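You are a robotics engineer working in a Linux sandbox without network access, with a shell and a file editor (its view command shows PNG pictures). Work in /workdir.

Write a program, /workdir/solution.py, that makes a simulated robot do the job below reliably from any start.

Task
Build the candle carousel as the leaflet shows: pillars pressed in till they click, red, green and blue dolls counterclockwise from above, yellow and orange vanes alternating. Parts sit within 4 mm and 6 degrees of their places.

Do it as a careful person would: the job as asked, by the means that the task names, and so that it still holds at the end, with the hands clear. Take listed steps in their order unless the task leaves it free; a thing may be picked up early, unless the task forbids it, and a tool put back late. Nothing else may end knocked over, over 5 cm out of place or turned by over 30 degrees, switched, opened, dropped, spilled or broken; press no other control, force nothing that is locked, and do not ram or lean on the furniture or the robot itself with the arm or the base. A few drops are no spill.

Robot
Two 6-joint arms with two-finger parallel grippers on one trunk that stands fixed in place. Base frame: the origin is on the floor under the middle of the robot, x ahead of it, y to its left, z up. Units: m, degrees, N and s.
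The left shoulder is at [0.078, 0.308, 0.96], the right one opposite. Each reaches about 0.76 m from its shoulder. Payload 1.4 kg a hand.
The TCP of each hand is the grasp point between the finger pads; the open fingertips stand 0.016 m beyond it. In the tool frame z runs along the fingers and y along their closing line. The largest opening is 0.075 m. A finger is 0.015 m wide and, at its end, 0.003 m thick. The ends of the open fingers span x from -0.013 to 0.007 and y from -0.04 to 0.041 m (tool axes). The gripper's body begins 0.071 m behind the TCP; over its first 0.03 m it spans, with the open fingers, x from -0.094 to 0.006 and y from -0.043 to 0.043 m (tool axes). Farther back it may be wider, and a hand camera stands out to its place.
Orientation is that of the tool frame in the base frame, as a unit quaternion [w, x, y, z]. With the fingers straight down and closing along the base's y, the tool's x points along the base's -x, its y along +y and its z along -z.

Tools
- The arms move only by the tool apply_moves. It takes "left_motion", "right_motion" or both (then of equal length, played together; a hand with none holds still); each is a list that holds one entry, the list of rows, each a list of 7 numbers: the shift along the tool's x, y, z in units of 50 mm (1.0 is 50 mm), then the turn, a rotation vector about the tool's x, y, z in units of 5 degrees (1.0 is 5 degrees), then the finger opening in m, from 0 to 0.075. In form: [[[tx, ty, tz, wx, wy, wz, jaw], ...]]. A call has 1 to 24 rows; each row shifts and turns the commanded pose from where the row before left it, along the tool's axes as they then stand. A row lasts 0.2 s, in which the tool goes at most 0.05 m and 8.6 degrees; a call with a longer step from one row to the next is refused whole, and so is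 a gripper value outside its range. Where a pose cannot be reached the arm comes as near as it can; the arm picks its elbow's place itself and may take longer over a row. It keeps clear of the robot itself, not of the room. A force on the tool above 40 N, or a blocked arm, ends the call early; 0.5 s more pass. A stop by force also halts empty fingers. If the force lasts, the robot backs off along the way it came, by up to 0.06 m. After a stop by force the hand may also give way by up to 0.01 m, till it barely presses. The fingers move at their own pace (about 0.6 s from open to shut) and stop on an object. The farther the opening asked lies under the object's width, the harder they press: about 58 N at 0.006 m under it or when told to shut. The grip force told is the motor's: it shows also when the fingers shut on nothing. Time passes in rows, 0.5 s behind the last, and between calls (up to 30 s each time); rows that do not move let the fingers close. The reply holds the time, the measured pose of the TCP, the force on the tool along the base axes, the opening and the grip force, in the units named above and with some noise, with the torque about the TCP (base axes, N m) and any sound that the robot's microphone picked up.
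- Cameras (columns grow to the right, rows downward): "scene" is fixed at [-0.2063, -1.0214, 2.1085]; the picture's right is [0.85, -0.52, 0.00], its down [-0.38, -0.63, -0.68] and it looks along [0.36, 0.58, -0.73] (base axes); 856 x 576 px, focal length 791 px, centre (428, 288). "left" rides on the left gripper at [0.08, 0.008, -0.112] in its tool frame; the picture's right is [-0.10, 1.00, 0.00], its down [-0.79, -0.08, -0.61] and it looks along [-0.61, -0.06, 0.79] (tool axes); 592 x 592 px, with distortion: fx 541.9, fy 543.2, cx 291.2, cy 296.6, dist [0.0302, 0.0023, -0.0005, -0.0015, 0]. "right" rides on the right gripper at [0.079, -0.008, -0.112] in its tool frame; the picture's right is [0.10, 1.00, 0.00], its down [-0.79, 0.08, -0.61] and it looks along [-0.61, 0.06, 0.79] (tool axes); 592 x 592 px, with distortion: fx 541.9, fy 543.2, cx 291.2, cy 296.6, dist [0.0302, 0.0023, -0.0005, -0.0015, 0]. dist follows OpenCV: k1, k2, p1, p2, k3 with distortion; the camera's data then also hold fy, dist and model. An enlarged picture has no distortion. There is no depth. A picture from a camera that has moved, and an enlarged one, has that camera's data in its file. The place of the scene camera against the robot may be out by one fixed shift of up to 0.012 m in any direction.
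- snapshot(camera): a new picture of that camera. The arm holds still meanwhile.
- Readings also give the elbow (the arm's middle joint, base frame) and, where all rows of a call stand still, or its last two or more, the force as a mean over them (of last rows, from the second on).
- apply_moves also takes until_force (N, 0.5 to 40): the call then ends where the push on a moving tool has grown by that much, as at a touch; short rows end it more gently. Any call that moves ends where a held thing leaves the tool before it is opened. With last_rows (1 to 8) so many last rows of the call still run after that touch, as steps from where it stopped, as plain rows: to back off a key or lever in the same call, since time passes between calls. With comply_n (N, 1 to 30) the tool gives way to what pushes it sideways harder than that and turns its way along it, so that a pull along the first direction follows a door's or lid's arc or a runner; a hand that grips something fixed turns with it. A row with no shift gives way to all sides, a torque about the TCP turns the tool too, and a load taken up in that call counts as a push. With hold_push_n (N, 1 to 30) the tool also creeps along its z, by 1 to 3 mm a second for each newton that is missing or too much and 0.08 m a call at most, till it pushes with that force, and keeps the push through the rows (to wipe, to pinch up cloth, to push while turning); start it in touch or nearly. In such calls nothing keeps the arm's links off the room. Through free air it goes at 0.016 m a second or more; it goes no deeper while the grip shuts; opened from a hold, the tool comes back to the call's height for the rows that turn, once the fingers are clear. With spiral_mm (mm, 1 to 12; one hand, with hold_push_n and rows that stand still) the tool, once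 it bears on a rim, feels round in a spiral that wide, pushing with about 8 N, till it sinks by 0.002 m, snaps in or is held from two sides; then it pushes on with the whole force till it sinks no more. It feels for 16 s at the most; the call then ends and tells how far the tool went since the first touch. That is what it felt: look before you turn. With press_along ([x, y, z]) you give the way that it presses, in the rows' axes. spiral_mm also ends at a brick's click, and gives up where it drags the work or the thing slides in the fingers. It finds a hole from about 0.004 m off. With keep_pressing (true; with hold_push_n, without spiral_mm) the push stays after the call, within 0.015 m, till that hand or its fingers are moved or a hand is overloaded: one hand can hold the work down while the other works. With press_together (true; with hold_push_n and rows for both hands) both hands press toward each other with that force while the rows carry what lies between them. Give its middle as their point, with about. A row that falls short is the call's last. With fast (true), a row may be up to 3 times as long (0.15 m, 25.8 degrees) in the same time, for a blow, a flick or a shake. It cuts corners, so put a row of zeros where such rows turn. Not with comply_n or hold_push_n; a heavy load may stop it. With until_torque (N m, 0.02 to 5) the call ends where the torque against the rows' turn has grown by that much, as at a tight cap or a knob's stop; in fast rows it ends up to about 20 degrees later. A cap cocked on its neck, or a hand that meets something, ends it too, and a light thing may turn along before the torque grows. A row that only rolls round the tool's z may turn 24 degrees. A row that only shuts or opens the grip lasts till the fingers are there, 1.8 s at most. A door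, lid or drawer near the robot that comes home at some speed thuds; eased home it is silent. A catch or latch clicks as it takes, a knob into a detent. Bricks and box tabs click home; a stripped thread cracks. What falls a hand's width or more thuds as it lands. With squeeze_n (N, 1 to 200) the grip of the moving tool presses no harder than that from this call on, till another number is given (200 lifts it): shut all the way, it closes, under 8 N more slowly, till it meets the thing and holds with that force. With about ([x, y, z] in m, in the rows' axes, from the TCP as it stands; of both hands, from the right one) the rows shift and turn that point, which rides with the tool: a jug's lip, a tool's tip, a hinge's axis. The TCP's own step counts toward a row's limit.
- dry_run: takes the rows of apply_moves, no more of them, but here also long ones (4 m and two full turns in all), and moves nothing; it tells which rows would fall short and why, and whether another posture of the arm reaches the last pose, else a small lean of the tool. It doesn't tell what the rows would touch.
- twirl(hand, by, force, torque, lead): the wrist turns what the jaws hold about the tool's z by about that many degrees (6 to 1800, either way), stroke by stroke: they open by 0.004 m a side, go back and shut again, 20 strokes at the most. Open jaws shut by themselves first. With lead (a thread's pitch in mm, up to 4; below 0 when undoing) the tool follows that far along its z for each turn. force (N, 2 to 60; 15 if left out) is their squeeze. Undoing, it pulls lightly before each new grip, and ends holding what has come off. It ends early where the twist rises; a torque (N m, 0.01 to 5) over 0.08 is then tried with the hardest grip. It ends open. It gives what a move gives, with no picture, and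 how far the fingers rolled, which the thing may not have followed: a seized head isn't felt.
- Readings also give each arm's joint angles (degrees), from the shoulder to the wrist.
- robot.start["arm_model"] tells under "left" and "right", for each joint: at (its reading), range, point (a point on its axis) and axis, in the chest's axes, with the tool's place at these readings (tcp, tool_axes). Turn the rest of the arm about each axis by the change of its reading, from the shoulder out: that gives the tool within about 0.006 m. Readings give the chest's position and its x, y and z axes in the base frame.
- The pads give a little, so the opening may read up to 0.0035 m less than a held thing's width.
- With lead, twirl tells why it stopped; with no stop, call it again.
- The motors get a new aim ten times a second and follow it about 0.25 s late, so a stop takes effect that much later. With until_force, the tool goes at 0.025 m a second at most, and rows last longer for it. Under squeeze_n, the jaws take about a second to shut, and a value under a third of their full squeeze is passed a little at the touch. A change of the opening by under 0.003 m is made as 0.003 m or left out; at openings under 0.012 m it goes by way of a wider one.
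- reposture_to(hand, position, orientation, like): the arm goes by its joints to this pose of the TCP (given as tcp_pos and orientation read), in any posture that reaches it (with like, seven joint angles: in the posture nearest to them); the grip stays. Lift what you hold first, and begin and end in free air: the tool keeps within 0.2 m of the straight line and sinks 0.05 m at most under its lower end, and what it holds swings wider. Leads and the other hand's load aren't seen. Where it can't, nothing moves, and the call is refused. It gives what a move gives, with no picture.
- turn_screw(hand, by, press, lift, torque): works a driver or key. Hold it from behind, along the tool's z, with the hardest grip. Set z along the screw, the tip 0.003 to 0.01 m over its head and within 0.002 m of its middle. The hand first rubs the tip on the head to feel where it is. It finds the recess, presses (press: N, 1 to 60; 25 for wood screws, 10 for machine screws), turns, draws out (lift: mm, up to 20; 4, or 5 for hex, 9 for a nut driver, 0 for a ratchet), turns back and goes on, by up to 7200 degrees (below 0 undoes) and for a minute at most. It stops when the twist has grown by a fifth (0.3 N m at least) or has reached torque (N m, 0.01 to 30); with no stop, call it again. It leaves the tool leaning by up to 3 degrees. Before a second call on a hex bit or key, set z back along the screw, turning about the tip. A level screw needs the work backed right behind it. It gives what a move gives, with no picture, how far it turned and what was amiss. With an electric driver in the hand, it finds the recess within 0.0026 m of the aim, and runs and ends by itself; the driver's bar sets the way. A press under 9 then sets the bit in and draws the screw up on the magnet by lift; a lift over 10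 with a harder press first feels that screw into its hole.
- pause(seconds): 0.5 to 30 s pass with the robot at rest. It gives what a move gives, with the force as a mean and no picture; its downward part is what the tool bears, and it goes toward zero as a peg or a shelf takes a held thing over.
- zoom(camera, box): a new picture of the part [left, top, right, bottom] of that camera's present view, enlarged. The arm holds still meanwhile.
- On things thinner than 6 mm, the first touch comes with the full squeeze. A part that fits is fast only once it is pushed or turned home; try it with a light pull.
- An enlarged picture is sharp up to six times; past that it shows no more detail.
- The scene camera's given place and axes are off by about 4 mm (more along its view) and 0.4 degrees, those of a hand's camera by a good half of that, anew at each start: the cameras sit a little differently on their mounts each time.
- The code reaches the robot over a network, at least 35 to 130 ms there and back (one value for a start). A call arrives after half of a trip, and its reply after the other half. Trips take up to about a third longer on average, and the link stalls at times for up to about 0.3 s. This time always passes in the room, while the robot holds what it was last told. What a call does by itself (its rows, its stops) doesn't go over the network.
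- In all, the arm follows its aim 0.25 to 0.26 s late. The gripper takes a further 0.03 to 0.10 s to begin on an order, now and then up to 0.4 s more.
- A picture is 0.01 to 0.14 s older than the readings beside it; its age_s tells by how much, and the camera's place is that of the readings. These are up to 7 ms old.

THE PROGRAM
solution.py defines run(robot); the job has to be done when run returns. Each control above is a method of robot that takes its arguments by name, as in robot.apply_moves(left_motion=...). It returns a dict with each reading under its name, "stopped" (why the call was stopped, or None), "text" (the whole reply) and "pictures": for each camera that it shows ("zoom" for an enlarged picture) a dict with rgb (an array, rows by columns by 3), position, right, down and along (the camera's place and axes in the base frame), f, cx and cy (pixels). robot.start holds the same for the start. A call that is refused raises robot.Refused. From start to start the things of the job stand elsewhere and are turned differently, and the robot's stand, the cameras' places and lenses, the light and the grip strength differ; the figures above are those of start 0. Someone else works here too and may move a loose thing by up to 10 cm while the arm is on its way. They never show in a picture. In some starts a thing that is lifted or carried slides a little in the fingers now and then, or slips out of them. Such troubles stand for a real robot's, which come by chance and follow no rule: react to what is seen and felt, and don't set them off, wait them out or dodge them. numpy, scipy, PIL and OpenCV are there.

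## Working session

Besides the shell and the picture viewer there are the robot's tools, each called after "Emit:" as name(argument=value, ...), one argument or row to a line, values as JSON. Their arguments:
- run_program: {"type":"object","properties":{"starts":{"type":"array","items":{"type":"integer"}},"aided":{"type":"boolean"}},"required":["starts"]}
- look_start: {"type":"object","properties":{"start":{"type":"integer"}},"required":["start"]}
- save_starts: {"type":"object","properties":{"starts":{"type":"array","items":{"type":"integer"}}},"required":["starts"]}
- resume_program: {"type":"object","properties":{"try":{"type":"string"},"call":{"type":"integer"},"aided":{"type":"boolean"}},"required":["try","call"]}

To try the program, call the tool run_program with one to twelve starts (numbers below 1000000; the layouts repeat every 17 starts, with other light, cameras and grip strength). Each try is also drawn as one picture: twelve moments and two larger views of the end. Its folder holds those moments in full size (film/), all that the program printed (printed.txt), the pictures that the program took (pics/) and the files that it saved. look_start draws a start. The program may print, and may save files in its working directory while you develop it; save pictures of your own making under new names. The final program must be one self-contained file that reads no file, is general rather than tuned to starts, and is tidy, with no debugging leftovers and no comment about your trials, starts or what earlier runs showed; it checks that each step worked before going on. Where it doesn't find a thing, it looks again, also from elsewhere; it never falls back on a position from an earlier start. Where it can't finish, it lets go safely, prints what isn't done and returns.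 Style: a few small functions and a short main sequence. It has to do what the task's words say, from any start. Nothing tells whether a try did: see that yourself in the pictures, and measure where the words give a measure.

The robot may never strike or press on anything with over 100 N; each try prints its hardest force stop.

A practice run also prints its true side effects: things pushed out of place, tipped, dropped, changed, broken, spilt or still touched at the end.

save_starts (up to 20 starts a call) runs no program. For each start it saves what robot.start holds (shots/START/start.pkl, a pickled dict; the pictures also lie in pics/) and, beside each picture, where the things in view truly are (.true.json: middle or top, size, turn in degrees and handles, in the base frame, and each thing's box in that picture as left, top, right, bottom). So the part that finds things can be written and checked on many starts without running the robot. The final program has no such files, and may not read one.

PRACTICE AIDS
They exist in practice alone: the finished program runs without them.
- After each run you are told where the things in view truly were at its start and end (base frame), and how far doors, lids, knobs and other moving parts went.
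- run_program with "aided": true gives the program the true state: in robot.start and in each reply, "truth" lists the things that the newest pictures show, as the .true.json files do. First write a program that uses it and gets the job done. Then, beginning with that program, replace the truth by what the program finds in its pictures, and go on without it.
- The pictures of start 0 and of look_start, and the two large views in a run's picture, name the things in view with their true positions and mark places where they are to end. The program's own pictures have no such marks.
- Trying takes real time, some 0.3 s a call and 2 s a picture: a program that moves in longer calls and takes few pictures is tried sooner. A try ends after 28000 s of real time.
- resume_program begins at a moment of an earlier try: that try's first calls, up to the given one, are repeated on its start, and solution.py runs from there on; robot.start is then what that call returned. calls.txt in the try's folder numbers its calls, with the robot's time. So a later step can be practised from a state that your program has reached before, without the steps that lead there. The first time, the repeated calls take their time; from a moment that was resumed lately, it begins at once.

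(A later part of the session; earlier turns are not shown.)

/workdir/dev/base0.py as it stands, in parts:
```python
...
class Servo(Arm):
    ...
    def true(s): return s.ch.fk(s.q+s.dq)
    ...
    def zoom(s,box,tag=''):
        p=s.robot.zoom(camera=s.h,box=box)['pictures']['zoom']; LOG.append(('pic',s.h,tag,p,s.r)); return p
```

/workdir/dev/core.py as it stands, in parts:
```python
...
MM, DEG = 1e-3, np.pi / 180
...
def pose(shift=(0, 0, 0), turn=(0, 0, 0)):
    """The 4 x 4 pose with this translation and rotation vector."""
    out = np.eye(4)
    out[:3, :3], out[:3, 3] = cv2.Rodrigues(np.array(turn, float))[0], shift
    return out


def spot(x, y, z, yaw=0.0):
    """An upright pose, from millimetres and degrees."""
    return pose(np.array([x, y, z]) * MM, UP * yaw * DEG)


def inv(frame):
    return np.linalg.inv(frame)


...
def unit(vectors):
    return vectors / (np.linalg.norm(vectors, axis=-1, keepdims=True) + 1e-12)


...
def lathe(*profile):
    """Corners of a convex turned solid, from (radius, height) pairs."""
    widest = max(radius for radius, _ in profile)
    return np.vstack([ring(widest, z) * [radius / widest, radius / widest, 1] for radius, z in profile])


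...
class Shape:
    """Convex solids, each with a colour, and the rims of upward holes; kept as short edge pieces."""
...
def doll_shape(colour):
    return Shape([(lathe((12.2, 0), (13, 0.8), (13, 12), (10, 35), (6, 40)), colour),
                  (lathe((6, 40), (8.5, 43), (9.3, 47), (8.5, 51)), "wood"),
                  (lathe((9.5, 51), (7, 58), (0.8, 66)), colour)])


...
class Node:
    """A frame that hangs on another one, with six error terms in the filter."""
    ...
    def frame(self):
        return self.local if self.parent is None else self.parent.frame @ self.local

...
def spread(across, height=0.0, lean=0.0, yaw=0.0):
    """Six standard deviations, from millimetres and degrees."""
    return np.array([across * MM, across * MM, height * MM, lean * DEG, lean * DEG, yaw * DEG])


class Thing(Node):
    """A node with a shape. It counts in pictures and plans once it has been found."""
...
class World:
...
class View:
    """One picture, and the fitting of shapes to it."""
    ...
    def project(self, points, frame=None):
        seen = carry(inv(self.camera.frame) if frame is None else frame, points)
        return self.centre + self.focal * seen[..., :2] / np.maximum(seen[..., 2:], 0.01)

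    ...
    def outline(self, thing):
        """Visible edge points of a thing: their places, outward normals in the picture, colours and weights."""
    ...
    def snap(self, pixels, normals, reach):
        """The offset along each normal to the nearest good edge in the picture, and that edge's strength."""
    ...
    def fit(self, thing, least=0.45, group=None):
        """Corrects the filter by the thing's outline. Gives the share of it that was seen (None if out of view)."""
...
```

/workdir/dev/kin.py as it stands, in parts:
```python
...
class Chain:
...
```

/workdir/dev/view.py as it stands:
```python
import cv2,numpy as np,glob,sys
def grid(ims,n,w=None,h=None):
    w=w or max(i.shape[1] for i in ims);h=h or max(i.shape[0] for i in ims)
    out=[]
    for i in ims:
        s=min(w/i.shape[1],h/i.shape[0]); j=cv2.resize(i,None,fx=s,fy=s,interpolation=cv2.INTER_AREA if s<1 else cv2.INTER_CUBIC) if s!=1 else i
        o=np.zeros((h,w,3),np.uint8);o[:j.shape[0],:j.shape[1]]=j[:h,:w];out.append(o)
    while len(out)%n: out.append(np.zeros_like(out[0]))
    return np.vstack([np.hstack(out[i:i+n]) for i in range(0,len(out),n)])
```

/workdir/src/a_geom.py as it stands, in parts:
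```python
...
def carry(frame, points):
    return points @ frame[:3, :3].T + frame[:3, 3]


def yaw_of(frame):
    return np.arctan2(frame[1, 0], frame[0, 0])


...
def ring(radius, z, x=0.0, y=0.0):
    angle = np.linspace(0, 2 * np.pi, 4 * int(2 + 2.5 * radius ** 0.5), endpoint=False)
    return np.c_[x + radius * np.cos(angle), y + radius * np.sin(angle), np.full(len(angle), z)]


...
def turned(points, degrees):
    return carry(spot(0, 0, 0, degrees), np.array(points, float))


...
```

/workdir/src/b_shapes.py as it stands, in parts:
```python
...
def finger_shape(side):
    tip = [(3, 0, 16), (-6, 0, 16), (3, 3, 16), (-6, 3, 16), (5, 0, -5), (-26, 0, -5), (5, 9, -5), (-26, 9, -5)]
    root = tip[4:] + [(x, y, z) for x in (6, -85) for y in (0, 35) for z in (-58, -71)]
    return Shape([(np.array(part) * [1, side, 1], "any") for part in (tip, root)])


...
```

```bash
cd /workdir/dev; cat > tune.py <<'E'
import core,glob,json,pickle,kin
from core import *
from view import grid
from scipy.spatial import cKDTree
from scipy.optimize import least_squares
np.set_printoptions(precision=2,suppress=True,linewidth=200)
def load(f):
    f=glob.glob(f+'*.png')[0][:-4];p=json.load(open(f+'.json'));p['rgb']=cv2.imread(f+'.png')[...,::-1];return p
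def camT(p):
    U,_,V=np.linalg.svd(np.c_[p['right'],p['down'],p['along']]);return kin.frame(U@V,p['position'])
def draw(v,things,s=2,crop=True,im=None):
    im=cv2.resize((v.rgb[...,::-1]*255).astype(np.uint8),None,fx=s,fy=s,interpolation=cv2.INTER_CUBIC);U=[]
    for t in things:
        X,n,c,w=v.outline(t);u=(v.project(X)+.5)*s-.5;U.append(u)
        for a,b in zip(u,w): cv2.circle(im,(int(a[0]*8),int(a[1]*8)),6,(255,255,0) if b==1 else (255,0,255),-1,cv2.LINE_AA,3)
    U=np.vstack(U)
    if crop and len(U):
        a=np.maximum(U.min(0)-25,0).astype(int);b=(U.max(0)+25).astype(int);im=im[a[1]:b[1],a[0]:b[0]]
    return im
st13=pickle.load(open('../shots/13/start.pkl','rb'))
DQ={'left':np.radians([-1.3,1,-1.9,3,-1.8,-1.35]),'right':np.radians([-.45,-.75,.8,1.08,.2,.75])}
def hand13(run,i,h):
    p=load(f'../runs/{run}_start13/pics/{i:03d}');ch=kin.Chain(st13,h);M=inv(kin.pose(st13,h))@camT(st13['pictures'][h])
    q,ok=ch.ik(camT(p)@inv(M),np.radians([0,40,80,20,90,0]),100);return p,ch.fk(q+DQ[h])@M
def setup(p,C,shape,T,sp):
    w=World();cam=Node(w,None,C);t=Thing(w,'t',shape,None,T,sp);t.found=True;v=View(p,cam);s=v.fit(t,0);return v,t,s
def tune(fn,x0,items,sig=2.,rounds=3,out='/tmp/v/a.png',n=3,w=520):
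    """items: (view,thing,pose sigma)"""
    x=np.array(x0,float);x0=x.copy()
    for rd in range(rounds):
        E=[]
        for v,t,_ in items:
            t.shape=fn(x);X,nr,c,wt=v.outline(t);u=v.project(X);o,s=v.snap(u,nr,[5,3,2,2,2][rd]);k=s>2.5;E.append(((u+nr*o[:,None])[k],wt[k]*s[k]**2/(s[k]**2+16),nr[k]))
        L=[t.local for _,t,_ in items];m=len(x)
        def res(z,only=None,sh=None):
            sh=sh or fn(z[:m]);R=[]
            for i,((v,t,ps),(e,wt,n0)) in enumerate(zip(items,E)):
                if only is not None and only!=i: R.append(base[i]);continue
                d=z[m+6*i:m+6*i+6];F=L[i]@pose(d[:3]*MM,d[3:]*.01);te=inv(v.camera.frame)@F;si=inv(te)[:3,3]-sh.points
                a,b=(si*sh.first).sum(1)>0,(si*sh.second).sum(1)>0;k=np.where(sh.rim,a,(a!=b)|(sh.sharp&a&b))
                u=v.project(sh.points[k],te);tg=unit(v.project(sh.points[k]+sh.steps[k],te)-u);nn=tg[:,::-1]*[1,-1]
                _,j=cKDTree(np.c_[u,8*nn[:,0]**2,11*nn[:,0]*nn[:,1]]).query(np.c_[e,8*n0[:,0]**2,11*n0[:,0]*n0[:,1]])
                R.append(np.r_[((e-u[j])*nn[j]).sum(1)*np.sign((nn[j]*n0).sum(1))*wt,d/np.array(ps)*.3])
            return R
        z=np.r_[x,np.zeros(6*len(items))]
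        for it in range(4):
            sh=fn(z[:m]);base=res(z,sh=sh);r=np.concatenate(base);Jm=[]
            for k in range(len(z)):
                z2=z.copy();z2[k]+=.02;Jm.append(np.clip((np.concatenate(res(z2) if k<m else res(z2,(k-m)//6,sh))-r)/.02,-15,15))
            Jm=np.array(Jm).T;W=1/(1+(r/.5)**2);Pn=np.r_[np.ones(m)*(.5/np.array(sig))**2,np.full(6*len(items),1e-3)]
            z-=np.linalg.solve(Jm.T*W@Jm+np.diag(Pn+.02),Jm.T*W@r+Pn*np.r_[z[:m]-x0,z[m:]])
        x=z[:m]
        for i,(v,t,_) in enumerate(items): d=z[m+6*i:m+6*i+6];t.local=L[i]@pose(d[:3]*MM,d[3:]*.01)
    print('x',x.round(2).tolist(),'\nsd',np.sqrt(np.diag(np.linalg.inv(Jm.T*W@Jm+np.diag(Pn)))[:m])*.5,'\nres',np.array([np.median(abs(b)) for b in base]))
    for v,t,_ in items: t.shape=fn(x)
    cv2.imwrite(out,grid([draw(v,[t],3) for v,t,_ in items],n,w,w));return x
E
cat > g1.py <<'E'
from tune import *
def fn(x):
    return Shape([(lathe((12.2, 0), (13, 0.8), (13, x[0]), (x[1], x[2]), (x[3], x[4])), 'red'),
                  (lathe((x[3], x[4]), (x[5], 43), (x[6], 47), (x[7], x[8])), "wood"),
                  (lathe((x[9], x[8]), (x[10], 59), (0.8, 66)), 'red')])
items=[]
for run,i,h in (('010',8,'left'),('010',9,'left'),('010',83,'right')):
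    p,C=hand13(run,i,h);v,t,s=setup(p,C,doll_shape('red'),spot(507,221,740),spread(6,4,1));print(s,t.place);items.append((v,t,[9]*3+[1]*3))
tune(fn,[12,10,35,6,40,8.5,9.3,8.5,51,9.5,6.5],items,rounds=4)
E
time python3 g1.py
```

```text
0.5898031683247849 [0.5  0.22 0.74]
0.4462162034284933 [0.51 0.23 0.74]
0.8295325865368054 [0.5  0.23 0.74]
x [12.29, 10.61, 33.61, 5.13, 39.41, 8.83, 9.94, 10.38, 52.31, 10.86, 7.05] 
sd [0.23 0.03 0.08 0.04 0.03 0.04 0.04 0.04 0.02 0.05 0.03] 
res [0.14 0.22 0.12]
real	0m2.605s
user	0m2.577s
sys	0m0.229s
```

View /tmp/v/a.png

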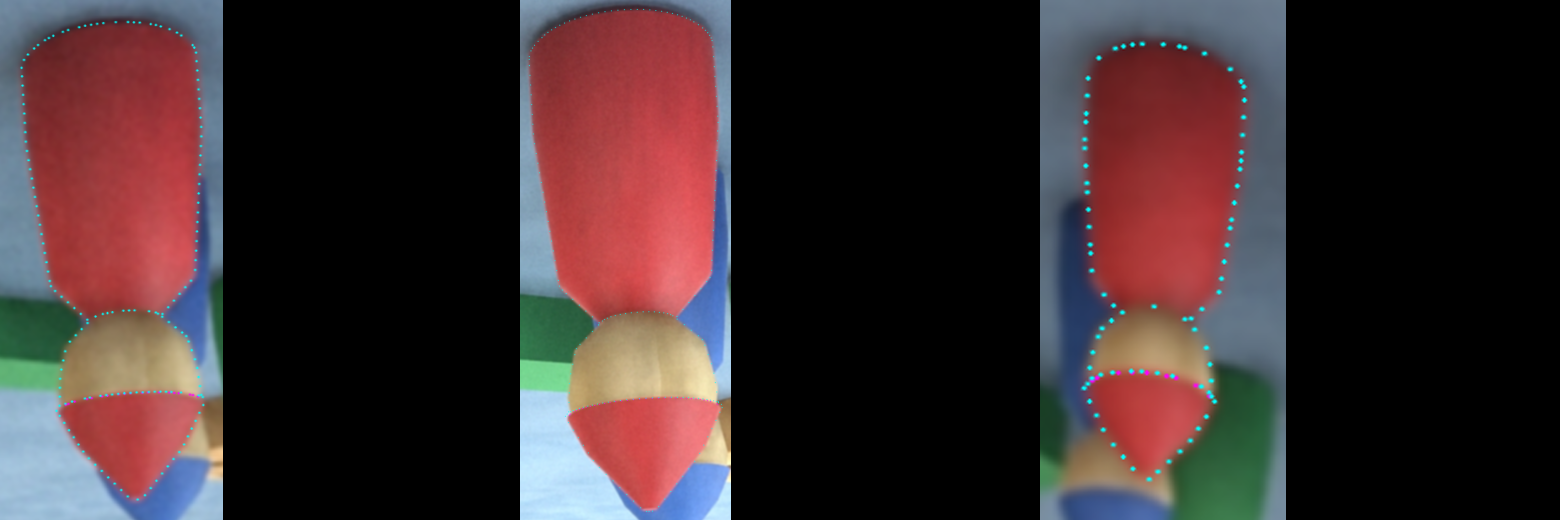

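```bash
cd /workdir/dev; cat > g2.py <<'E'
from tune import *
def fn(x):
    return Shape([(lathe((x[11]-.8, 0), (x[11], 0.8), (x[11], x[0]), (x[1], x[2]), (x[3], x[4])), 'red'),
                  (lathe((x[3], x[4]), (x[5], x[6]), (x[7], x[8])), "wood"),
                  (lathe((x[9], x[8]), (x[9], x[8]+.7),(x[10], 60), (x[12], 66)), 'red')])
items=[]
for run,i,h,P in (('010',8,'left',(507,221)),('010',9,'left',(507,221)),('010',83,'right',(507,221)),('010',66,'left',(526,342)),('010',70,'left',(526,342))):
    p,C=hand13(run,i,h);v,t,s=setup(p,C,doll_shape('red' if P[0]==507 else 'green'),spot(*P,740),spread(6,4,1));items.append((v,t,[9]*3+[1]*3))
tune(fn,[12,10.6,33.6,5.1,39.4,9.5,44.5,10.3,52.3,10.8,6.5,13,1.2],items,rounds=4)
def fn(x):
    return Shape([(lathe((x[0], 0), (x[0], x[1])), "wood"), (lathe((x[2], x[1]), (x[2], x[3]), (x[4], 42), (2.5, 44)), "red")],
            [(turned([(x[5] + a, y, x[1]) for a, y in ((-x[6], -x[7]), (x[6], -x[7]), (x[6], x[7]), (-x[6], x[7]))], a), "wood") for a in range(0, 360, 60)])
items=[]
for run,i,h in (('010',66,'left'),('010',74,'left'),('010',113,'left'),('010',118,'left')):
    p,C=hand13(run,i,h);v,t,s=setup(p,C,HUB,spot(574,489,740,-86),spread(8,4,1,12));print(s,t.place*1000,yaw_of(t.frame)/DEG);items.append((v,t,[9]*3+[3]*3))
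p=load('../runs/010_start13/pics/109');v,t,s=setup(p,camT(p),HUB,spot(574,489,740,-86),spread(10,1,.3,12));items.append((v,t,[1]*3+[1]*3));print(s)
tune(fn,[38.7,20,7.5,38,5,26,6.5,4],items,rounds=4,out='/tmp/v/b.png',w=400,n=5)
ims=[]
for s,h in ((0,'left'),(5,'right')):
    st=pickle.load(open(f'../shots/{s}/start.pkl','rb'));p=st['pictures'][h];C=inv(kin.pose(st,h))@camT(p)
    w=World();cam=Node(w,None,C);F=[Thing(w,'f',finger_shape(k),None,spot(0,37.5*k,0)) for k in (-1,1)];v=View(p,cam);v.rgb=v.rgb**.6
    ims.append(draw(v,F,2,False)[300:1100])
cv2.imwrite('/tmp/v/c.png',np.vstack([grid(ims,2,1000,680),cv2.imread('/tmp/v/b.png')]))
E
time python3 g2.py
```

```text
x [11.45, 10.6, 33.57, 5.09, 39.57, 9.18, 43.62, 10.68, 52.62, 10.44, 6.25, 13.08, 0.81] 
sd [0.28 0.03 0.07 0.04 0.03 0.05 0.09 0.04 0.03 0.02 0.05 0.02 0.06] 
res [0.1  0.16 0.15 0.1  0.11]
0.5394397301767853 [572.5  500.17 736.41] -80.77521850594611
0.6397735827882326 [568.28 496.01 740.26] -85.98067823454969
0.5825048738627739 [566.68 496.64 736.65] -86.25404208852328
0.5668435825981263 [568.98 498.21 733.58] -85.75261809254626
0.5642091410819432
x [39.37, 16.61, 8.99, 36.43, 5.06, 26.36, 6.38, 4.38] 
sd [0.07 0.03 0.02 0.11 0.09 0.05 0.02 0.01] 
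res [0.09 0.1  0.12 0.12 0.1 ]
real	0m6.743s
user	0m9.524s
sys	0m0.403s
```

View /tmp/v/c.png

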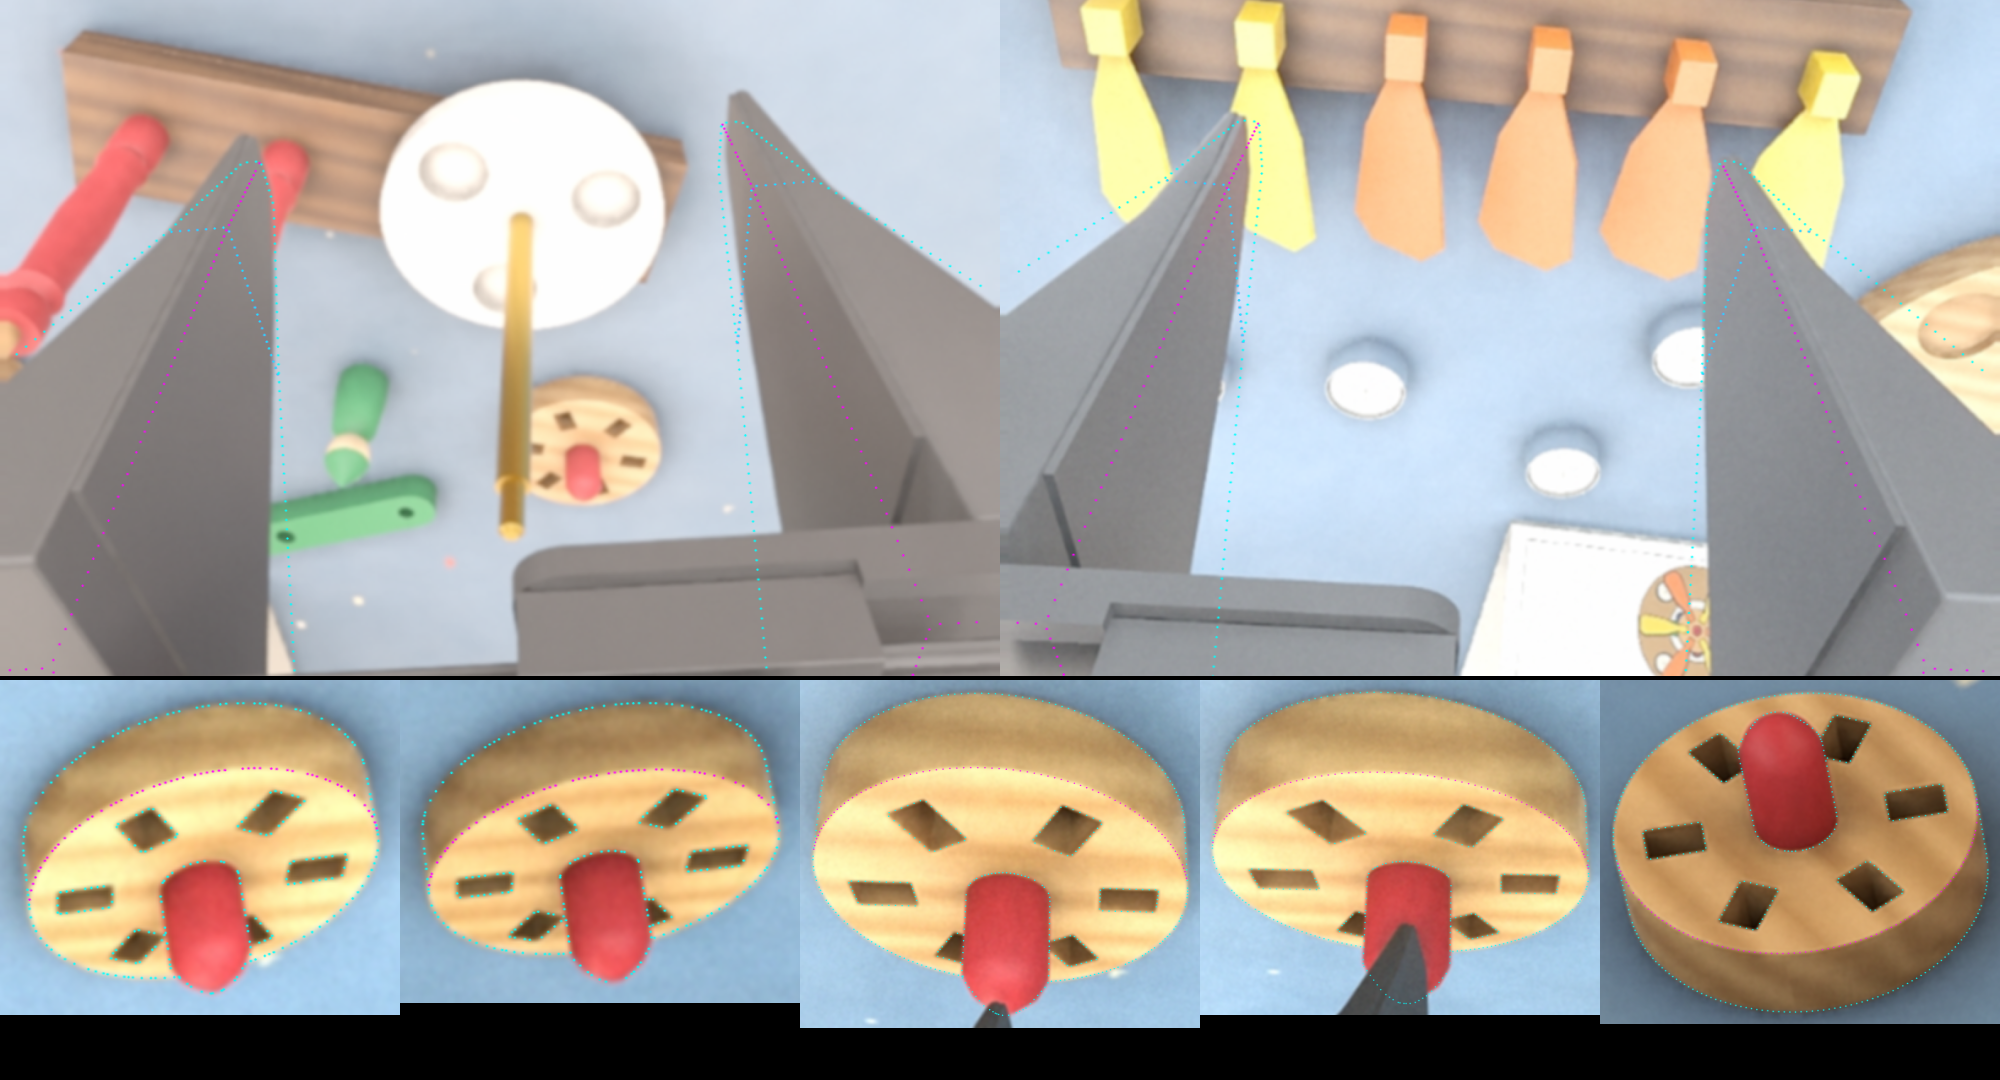

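```bash
cd /workdir/dev; ls ../runs/009_start0/pics | tr '\n' ' '; python3 -c "
from view import *
import json
ims=[]
for s in (0,10,12,15):
    for f in sorted(glob.glob('../runs/009_start%d/pics/*zoom.png'%s)): ims.append(cv2.imread(f)); print(json.load(open(f[:-4]+'.json'))['f'],end=' ')
cv2.imwrite('/tmp/v/a.png',grid(ims,3,560,377))
"
```

```text
000_left.json 000_left.png 000_right.json 000_right.png 000_scene.json 000_scene.png 003_scene.json 003_scene.png 004_zoom.json 004_zoom.png 005_zoom.json 005_zoom.png 006_zoom.json 006_zoom.png 2921.6 2477.0 3862.5 1765.5 1616.3 2374.3 2490.6 2957.8 3895.5 3675.6 3079.6 4848.7 
```

View /tmp/v/a.png

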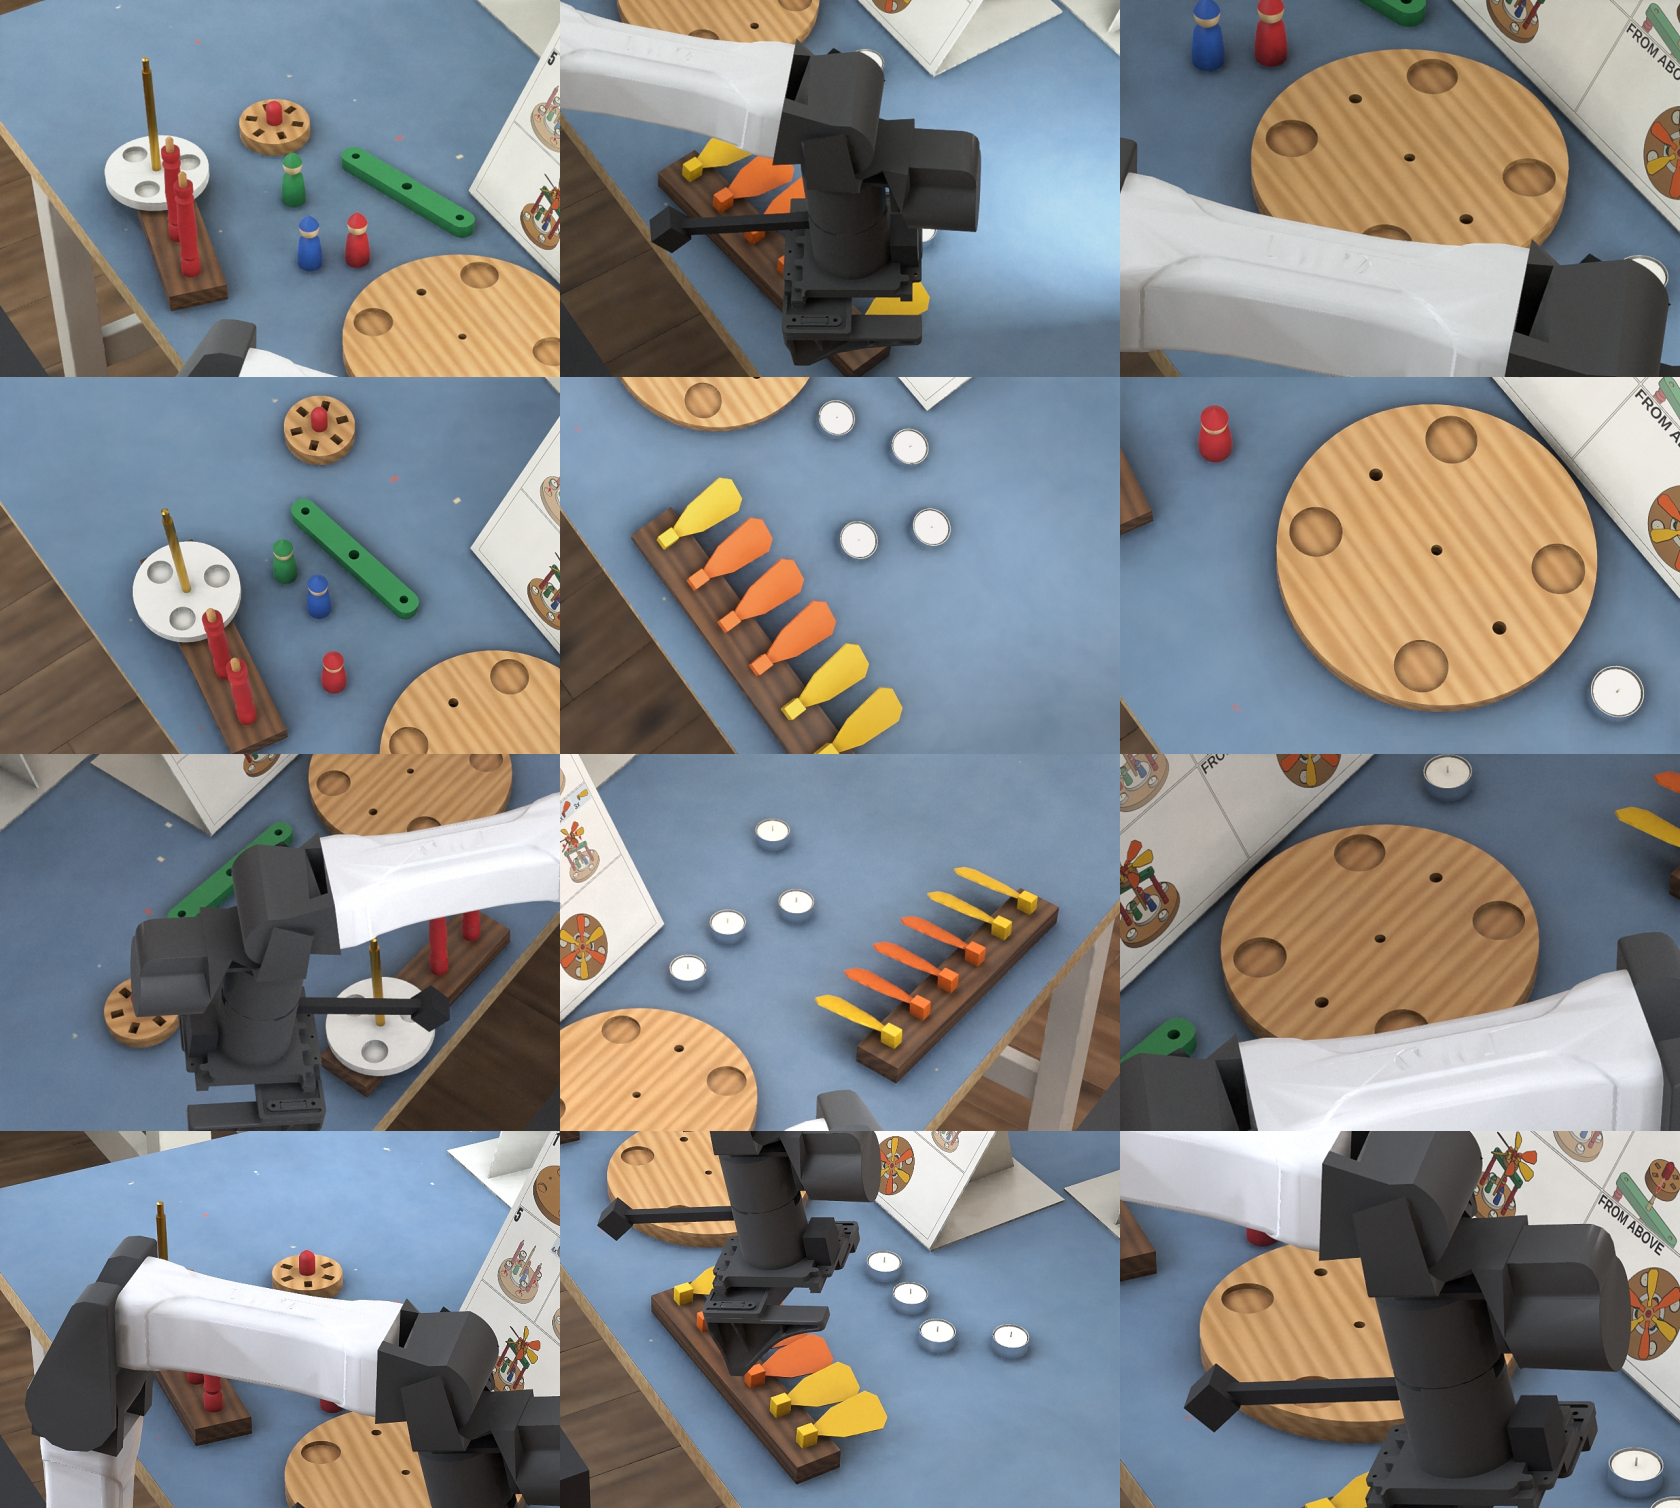

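```bash
cd /workdir/dev; cat >> tune.py <<'E'
def truth(s):
    return json.load(open(f'../shots/{s%17}/pics/000_scene.true.json'))['things']
def zooms():
    for f in sorted(glob.glob('../runs/009_*/pics/*zoom.png')+glob.glob('../runs/003_*/pics/*zoom.png')+glob.glob('../runs/005_*/pics/*zoom.png')):
        p=load(f[:-4])
        if p['rgb'].shape[1]>600: yield int(f.split('start')[1].split('/')[0]),p
def sceneitems(name,shape,z,yawsd,least=.6,off=(0,0),maxn=10,dyaw=0):
    out=[]
    for s,p in zooms():
        for t in truth(s):
            if name in t['name']:
                T=spot(t['centre'][0]*1e3,t['centre'][1]*1e3,z,t['yaw']+dyaw)@spot(*off,0);C=camT(p);c=carry(inv(C),T[:3,3]);u=c[:2]/c[2]*p['f']+[p['cx'],p['cy']]
                if not(30<u[0]<826 and 30<u[1]<546): continue
                v,th,sh=setup(p,C,shape,T,spread(10,.5,.3,yawsd))
                if sh and sh>least: out.append((sh*p['f']**.2,v,th))
    out.sort(key=lambda a:-a[0]);print(name,len(out),np.array([a[0]/a[1].focal**.2 for a in out]))
    return [(v,t,[2,2,2,.3,.3,3]) for _,v,t in out[:maxn]]
def handitems(shape,T,sp,L,ps=[9]*3+[3]*3):
    out=[]
    for run,i,h in L:
        p,C=hand13(run,i,h);v,t,s=setup(p,C,shape,T,sp);print('  ',run,i,s and round(s,2),t.place*1000)
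        if s: out.append((v,t,ps))
    return out
E
cat > g3.py <<'E'
from tune import *
def fn(x):
    return Shape([(lathe((x[0], 0), (x[0], x[1])), "wood"), (lathe((x[2], x[1]), (x[2], x[3]), (x[4], x[9]-2.5), (2., x[9])), "red")],
            [(turned([(x[5] + a, y, x[1]) for a, y in ((-x[6], -x[7]), (x[6], -x[7]), (x[6], x[7]), (-x[6], x[7]))], a), "wood") for a in range(0, 360, 60)])
x=[38.7,16.3,8.8,36,6,25.9,6.3,4.3,0,44]
I=sceneitems('hub',fn(x),740,12,maxn=7)+handitems(fn(x),spot(570,497,740,-86),spread(6,4,1,4),(('010',74,'left'),('010',113,'left')))
tune(fn,x,I,rounds=4,out='/tmp/v/a.png',w=200,n=9)
def fn(x):
    return Shape([(lathe((x[0], 0), (x[0], x[1])), "wood")],
             [(ring(x[2], x[1]), "wood")] + [(ring(x[3], x[1], a), "wood") for a in (-x[4], x[4])]
             + [(turned(ring(x[5], x[1], x[6]), a), "wood") for a in range(45, 360, 90)])
x=[118.6,20,4.1,5,74.4,19.75,90.4]
I=sceneitems('base',fn(x),740,3,maxn=7)+handitems(fn(x),spot(522,37,740,-92),spread(6,4,1,2),(('005',20,'left'),('005',23,'left')))
tune(fn,x,I,rounds=4,out='/tmp/v/b.png',w=200,n=9)
def fn(x):
    return Shape([(np.vstack([ring(x[0], z, a) for a in (-x[1], x[1]) for z in (0, x[2])]), "green")],
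               [(ring(x[3], x[2]), "green")] + [(ring(x[4], x[2], a), "green") for a in (-x[5], x[5])])
x=[13,77,15,5.65,4.55,74.4]
I=sceneitems('bridge',fn(x),740,3,maxn=7)+handitems(fn(x),spot(615,285,740,-57),spread(6,4,1,2),(('010',66,'left'),('010',8,'left')))
tune(fn,x,I,rounds=4,out='/tmp/v/c.png',w=200,n=9)
def fn(x):
    return Shape([(lathe((x[0], x[1]), (x[0], x[2])), "white"), (lathe((x[3], x[2]), (x[3], x[4])), "wood"),
                   (lathe((x[5], x[4]), (x[5], x[6]-1), (x[5]-1, x[6])), "wood")],
                  [(turned(ring(x[7], x[2], x[8]), a), "white") for a in (0, 120, 240)])
x=[55.2,2.5,15,4.5,144,3.25,159,13.45,34.1]
I=sceneitems('turnt',fn(x),761,30,.5,maxn=7)+handitems(fn(x),spot(406,416,761,-77),spread(5,3,1,30),(('010',66,'left'),('008',24,'right')))
tune(fn,x,I,sig=[2,.01,2,2,2,2,2,2,2],rounds=4,out='/tmp/v/d.png',w=200,n=9)
cv2.imwrite('/tmp/v/a.png',np.vstack([cv2.imread('/tmp/v/%s.png'%k) for k in 'abcd']))
E
time python3 g3.py
```

```text
hub 8 [0.91 0.86 0.9  0.87 0.87 0.78 0.88 0.8 ]
   010 74 0.89 [568.1  496.03 744.1 ]
   010 113 0.86 [566.7  496.59 740.36]
x [39.07, 16.44, 8.88, 35.93, 6.08, 26.16, 6.29, 4.29, 0.0, 43.11] 
sd [0.03 0.03 0.02 0.13 0.13 0.03 0.02 0.02 2.   0.13] 
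res [0.07 0.08 0.07 0.08 0.09 0.08 0.08 0.09 0.11]
base 8 [0.89 0.89 0.94 0.91 0.92 0.91 0.64 0.63]
   005 20 0.96 [522.56  38.74 739.82]
   005 23 0.94 [523.15  37.33 740.09]
x [118.87, 18.78, 4.04, 4.97, 74.51, 19.79, 90.59] 
sd [0.02 0.04 0.03 0.02 0.03 0.01 0.02] 
res [0.06 0.05 0.05 0.08 0.06 0.07 0.07 0.04 0.06]
bridge 8 [0.93 0.93 0.92 0.92 0.87 0.91 0.93 0.93]
   010 66 0.86 [612.55 295.15 737.69]
   010 8 0.79 [610.47 290.91 737.87]
x [13.19, 77.41, 14.88, 5.48, 4.34, 74.34] 
sd [0.02 0.1  0.05 0.04 0.03 0.1 ] 
res [0.03 0.03 0.03 0.04 0.04 0.03 0.04 0.04 0.07]
turnt 10 [0.89 0.85 0.81 0.81 0.83 0.87 0.74 0.83 0.8  0.66]
   010 66 0.8 [396.53 423.69 764.95]
   008 24 0.68 [399.26 423.08 763.43]
x [55.49, 2.5, 13.59, 4.65, 143.53, 3.23, 159.14, 13.41, 34.21] 
sd [0.02 0.01 0.05 0.01 0.14 0.02 0.14 0.01 0.02] 
res [0.05 0.04 0.08 0.06 0.08 0.05 0.07 0.09 0.1 ]
real	0m25.067s
user	0m29.835s
sys	0m1.425s
```

View /tmp/v/a.png

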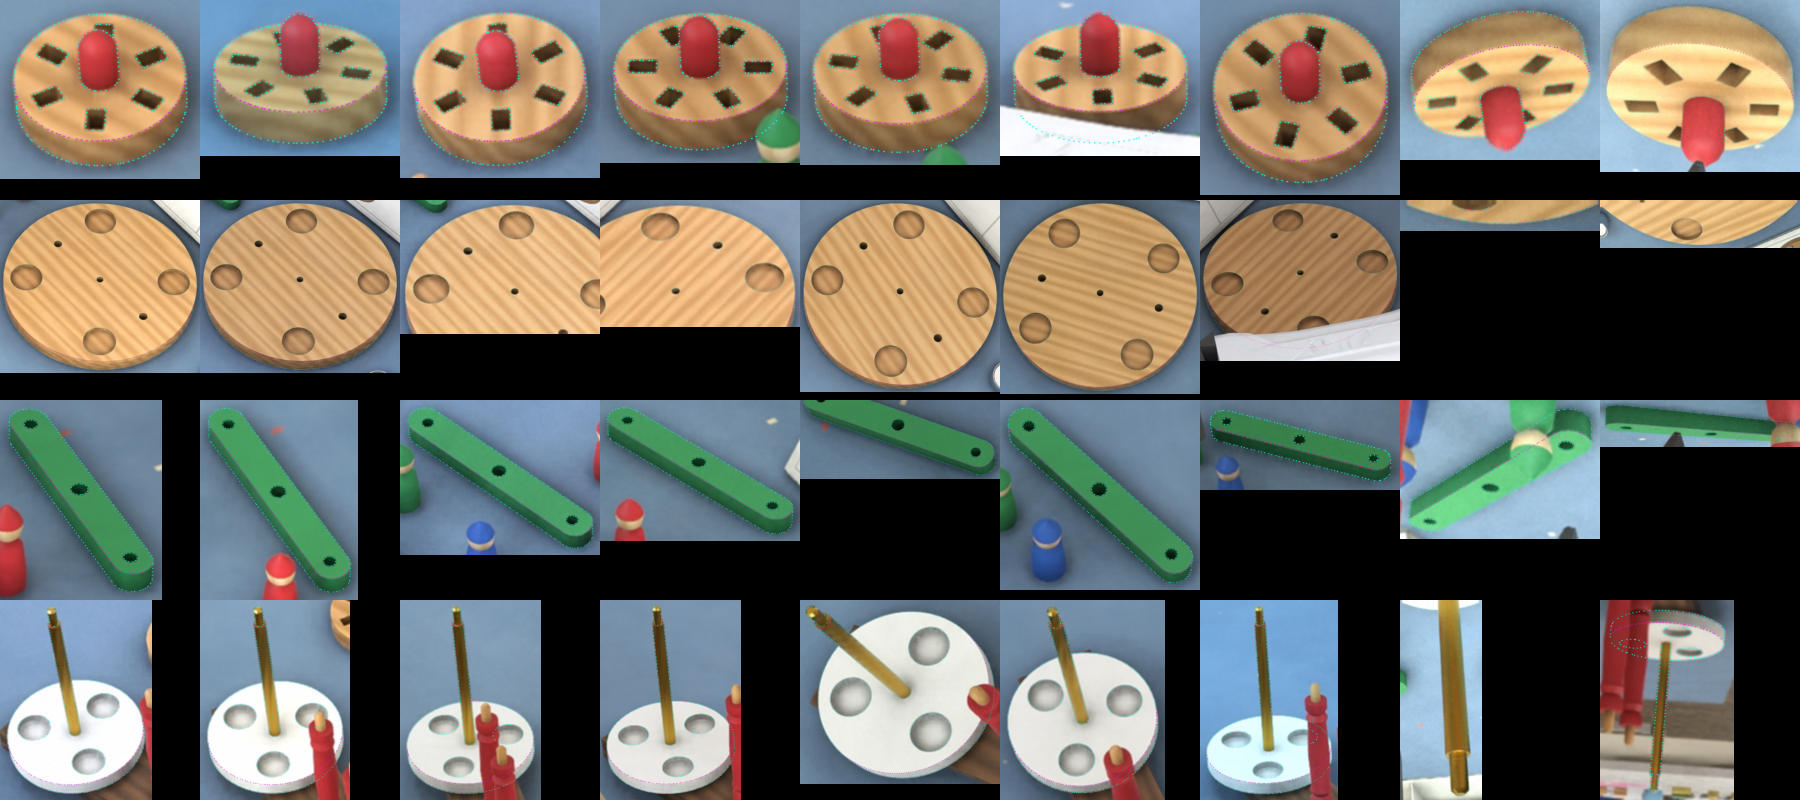

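```bash
cd /workdir/dev; cat > g4.py <<'E'
from tune import *
def fn(x,col='yellow'):
    outline = [(x[0], x[1]), (x[2], x[3]), (x[4], x[5]),(x[6],x[7])];a=x[8]*DEG;T=x[13]
    blade = [(u, side * w * np.cos(a) + t * np.sin(a)+x[14], x[9] + side * w * np.sin(a) - t * np.cos(a))
             for u, w in outline for side in (-1, 1) for t in (-T, T)]
    return Shape([(box((-x[10], x[10]), (-x[11], x[11]), (0, x[12])), col), (blade, col)])
best=None
for sg in (1,-1):
    x=[7,4.5,45,17.5,70,22,88,10,35*sg,9,8,6.5,16,1,0]
    I=sceneitems('yellow',fn(x),757,2,.45,off=(-40,0),maxn=8);sc=len(I)
    if best is None or sc>best[0]:best=(sc,x,I)
_,x,I=best;print(x)
I+=handitems(fn(x),spot(419,-173,757,7)@spot(-40,0,0),spread(5,3,1,2),(('010',14,'right'),('010',16,'right')))
I+=handitems(fn(x),spot(444,-372,757,7)@spot(-40,0,0),spread(4,3,1,2),(('010',23,'right'),('008',142,'right')))
x=tune(fn,x,I,rounds=4,sig=[1,3,6,3,6,3,3,3,8,3,2,2,2,.5,1],out='/tmp/v/a.png',w=300,n=6)
x=tune(fn,x,I,rounds=4,sig=[1,3,6,3,6,3,3,3,8,3,2,2,2,.5,1],out='/tmp/v/a.png',w=300,n=6)
print([ (t.place*1000).round(1) for _,t,_ in I])
def fn(x):
    return Shape([(lathe((x[0], 0), (x[0], x[1]), (x[2], x[3])), "red"), (lathe((x[2], x[3]), (x[4], x[5]), (x[6], x[7])), "red"),
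                (lathe((x[6], x[7]), (x[8], x[9]), (x[10], x[11])), "red"), (lathe((x[10], x[11]), (x[12], x[13]), (x[14], x[15])), "red"),
                (lathe((x[14], x[15]), (x[16], x[17]), (x[16], x[18])), "red"), (lathe((x[19], x[18]), (x[19], x[20]-2), (x[19]-1.7, x[20])), "wood")])
x=[9,15,6.5,19,9,23,7.8,28,8.6,55,7.3,98,8.6,103,6.5,107,9,112,119,3.5,132]
H=spot(406,416,760,-77)
I=sceneitems('pillar',fn(x),760,0,.45,maxn=3)
for d in (95,150): I+=handitems(fn(x),H@spot(d,0,0),spread(5,3,1),(('010',83,'right'),('010',88,'right'),('008',55,'right')))
I+=handitems(fn(x),H@spot(95,0,0),spread(5,3,1),(('010',66,'left'),))
I+=handitems(fn(x),H@spot(150,0,0),spread(5,3,1),(('010',8,'left'),))
x=tune(fn,x,I,rounds=4,sig=[.05]+[2]*20,out='/tmp/v/b.png',w=300,n=6)
cv2.imwrite('/tmp/v/a.png',np.vstack([cv2.imread('/tmp/v/%s.png'%k) for k in 'ab']))
E
time python3 g4.py
```

```text
yellow 16 [0.64 0.63 0.57 0.58 0.67 0.53 0.55 0.64 0.53 0.52 0.51 0.5  0.58 0.5  0.5  0.45]
yellow 2 [0.51 0.46]
[7, 4.5, 45, 17.5, 70, 22, 88, 10, 35, 9, 8, 6.5, 16, 1, 0]
   010 14 0.57 [ 376.93 -181.44  760.2 ]
   010 16 0.66 [ 376.2  -180.32  763.06]
   010 23 0.51 [ 401.41 -376.31  759.43]
   008 142 0.49 [ 401.77 -373.19  758.74]
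x [7.54, 5.05, 36.47, 16.59, 76.7, 21.03, 87.51, 12.48, 30.19, 11.91, 8.39, 6.46, 17.53, 1.11, 0.01] 
sd [0.1  0.05 0.21 0.06 0.18 0.04 0.1  0.11 0.16 0.05 0.02 0.02 0.05 0.02 0.04] 
res [0.18 0.21 0.15 0.15 0.11 0.11 0.15 0.1  0.11 0.11 0.21 0.16]
x [7.67, 4.77, 35.07, 16.31, 77.76, 21.14, 87.83, 12.12, 30.34, 11.79, 8.39, 6.46, 17.52, 1.13, -0.1] 
sd [0.08 0.06 0.05 0.03 0.1  0.03 0.09 0.1  0.14 0.06 0.02 0.02 0.06 0.03 0.03] 
res [0.09 0.07 0.06 0.09 0.07 0.06 0.06 0.05 0.08 0.08 0.14 0.14]
[array([ 399.3, -385.8,  751. ]), array([ 396.4, -390.3,  756. ]), array([ 418. , -416.3,  755.8]), array([ 395.5, -104.3,  759.5]), array([ 388.3, -172.9,  755. ]), array([ 417.6, -365.5,  755.4]), array([ 383.4, -124.9,  755. ]), array([ 387.9, -173.2,  756.4]), array([ 377.6, -182.2,  759.2]), array([ 377.7, -182.2,  759.2]), array([ 401.8, -376.3,  759.2]), array([ 402.4, -373.1,  758.3])]
pillar 1 [0.46]
   010 83 0.65 [421.46 322.71 760.21]
   010 88 0.66 [422.03 322.29 760.48]
   008 55 0.6 [421.13 330.25 763.19]
   010 83 0.62 [435.43 272.74 762.37]
   010 88 0.62 [436.64 280.15 758.95]
   008 55 0.58 [434.46 277.08 762.7 ]
   010 66 0.6 [422.41 332.68 758.41]
   010 8 0.3 [437.03 270.13 761.3 ]
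x [9.2, 16.21, 6.73, 19.7, 9.36, 24.68, 7.79, 27.1, 9.15, 60.24, 7.54, 97.16, 9.18, 98.02, 6.92, 103.16, 9.19, 107.6, 115.2, 3.82, 130.46] 
sd [0.03 0.24 0.11 0.1  0.05 0.12 0.05 0.25 0.04 0.8  0.05 0.1  0.05 0.08 0.1  0.12 0.05 0.26 0.11 0.05 0.14] 
res [0.12 0.18 0.21 0.17 0.13 0.13 0.14 0.15 0.16]
real	0m21.520s
user	0m25.071s
sys	0m0.956s
```

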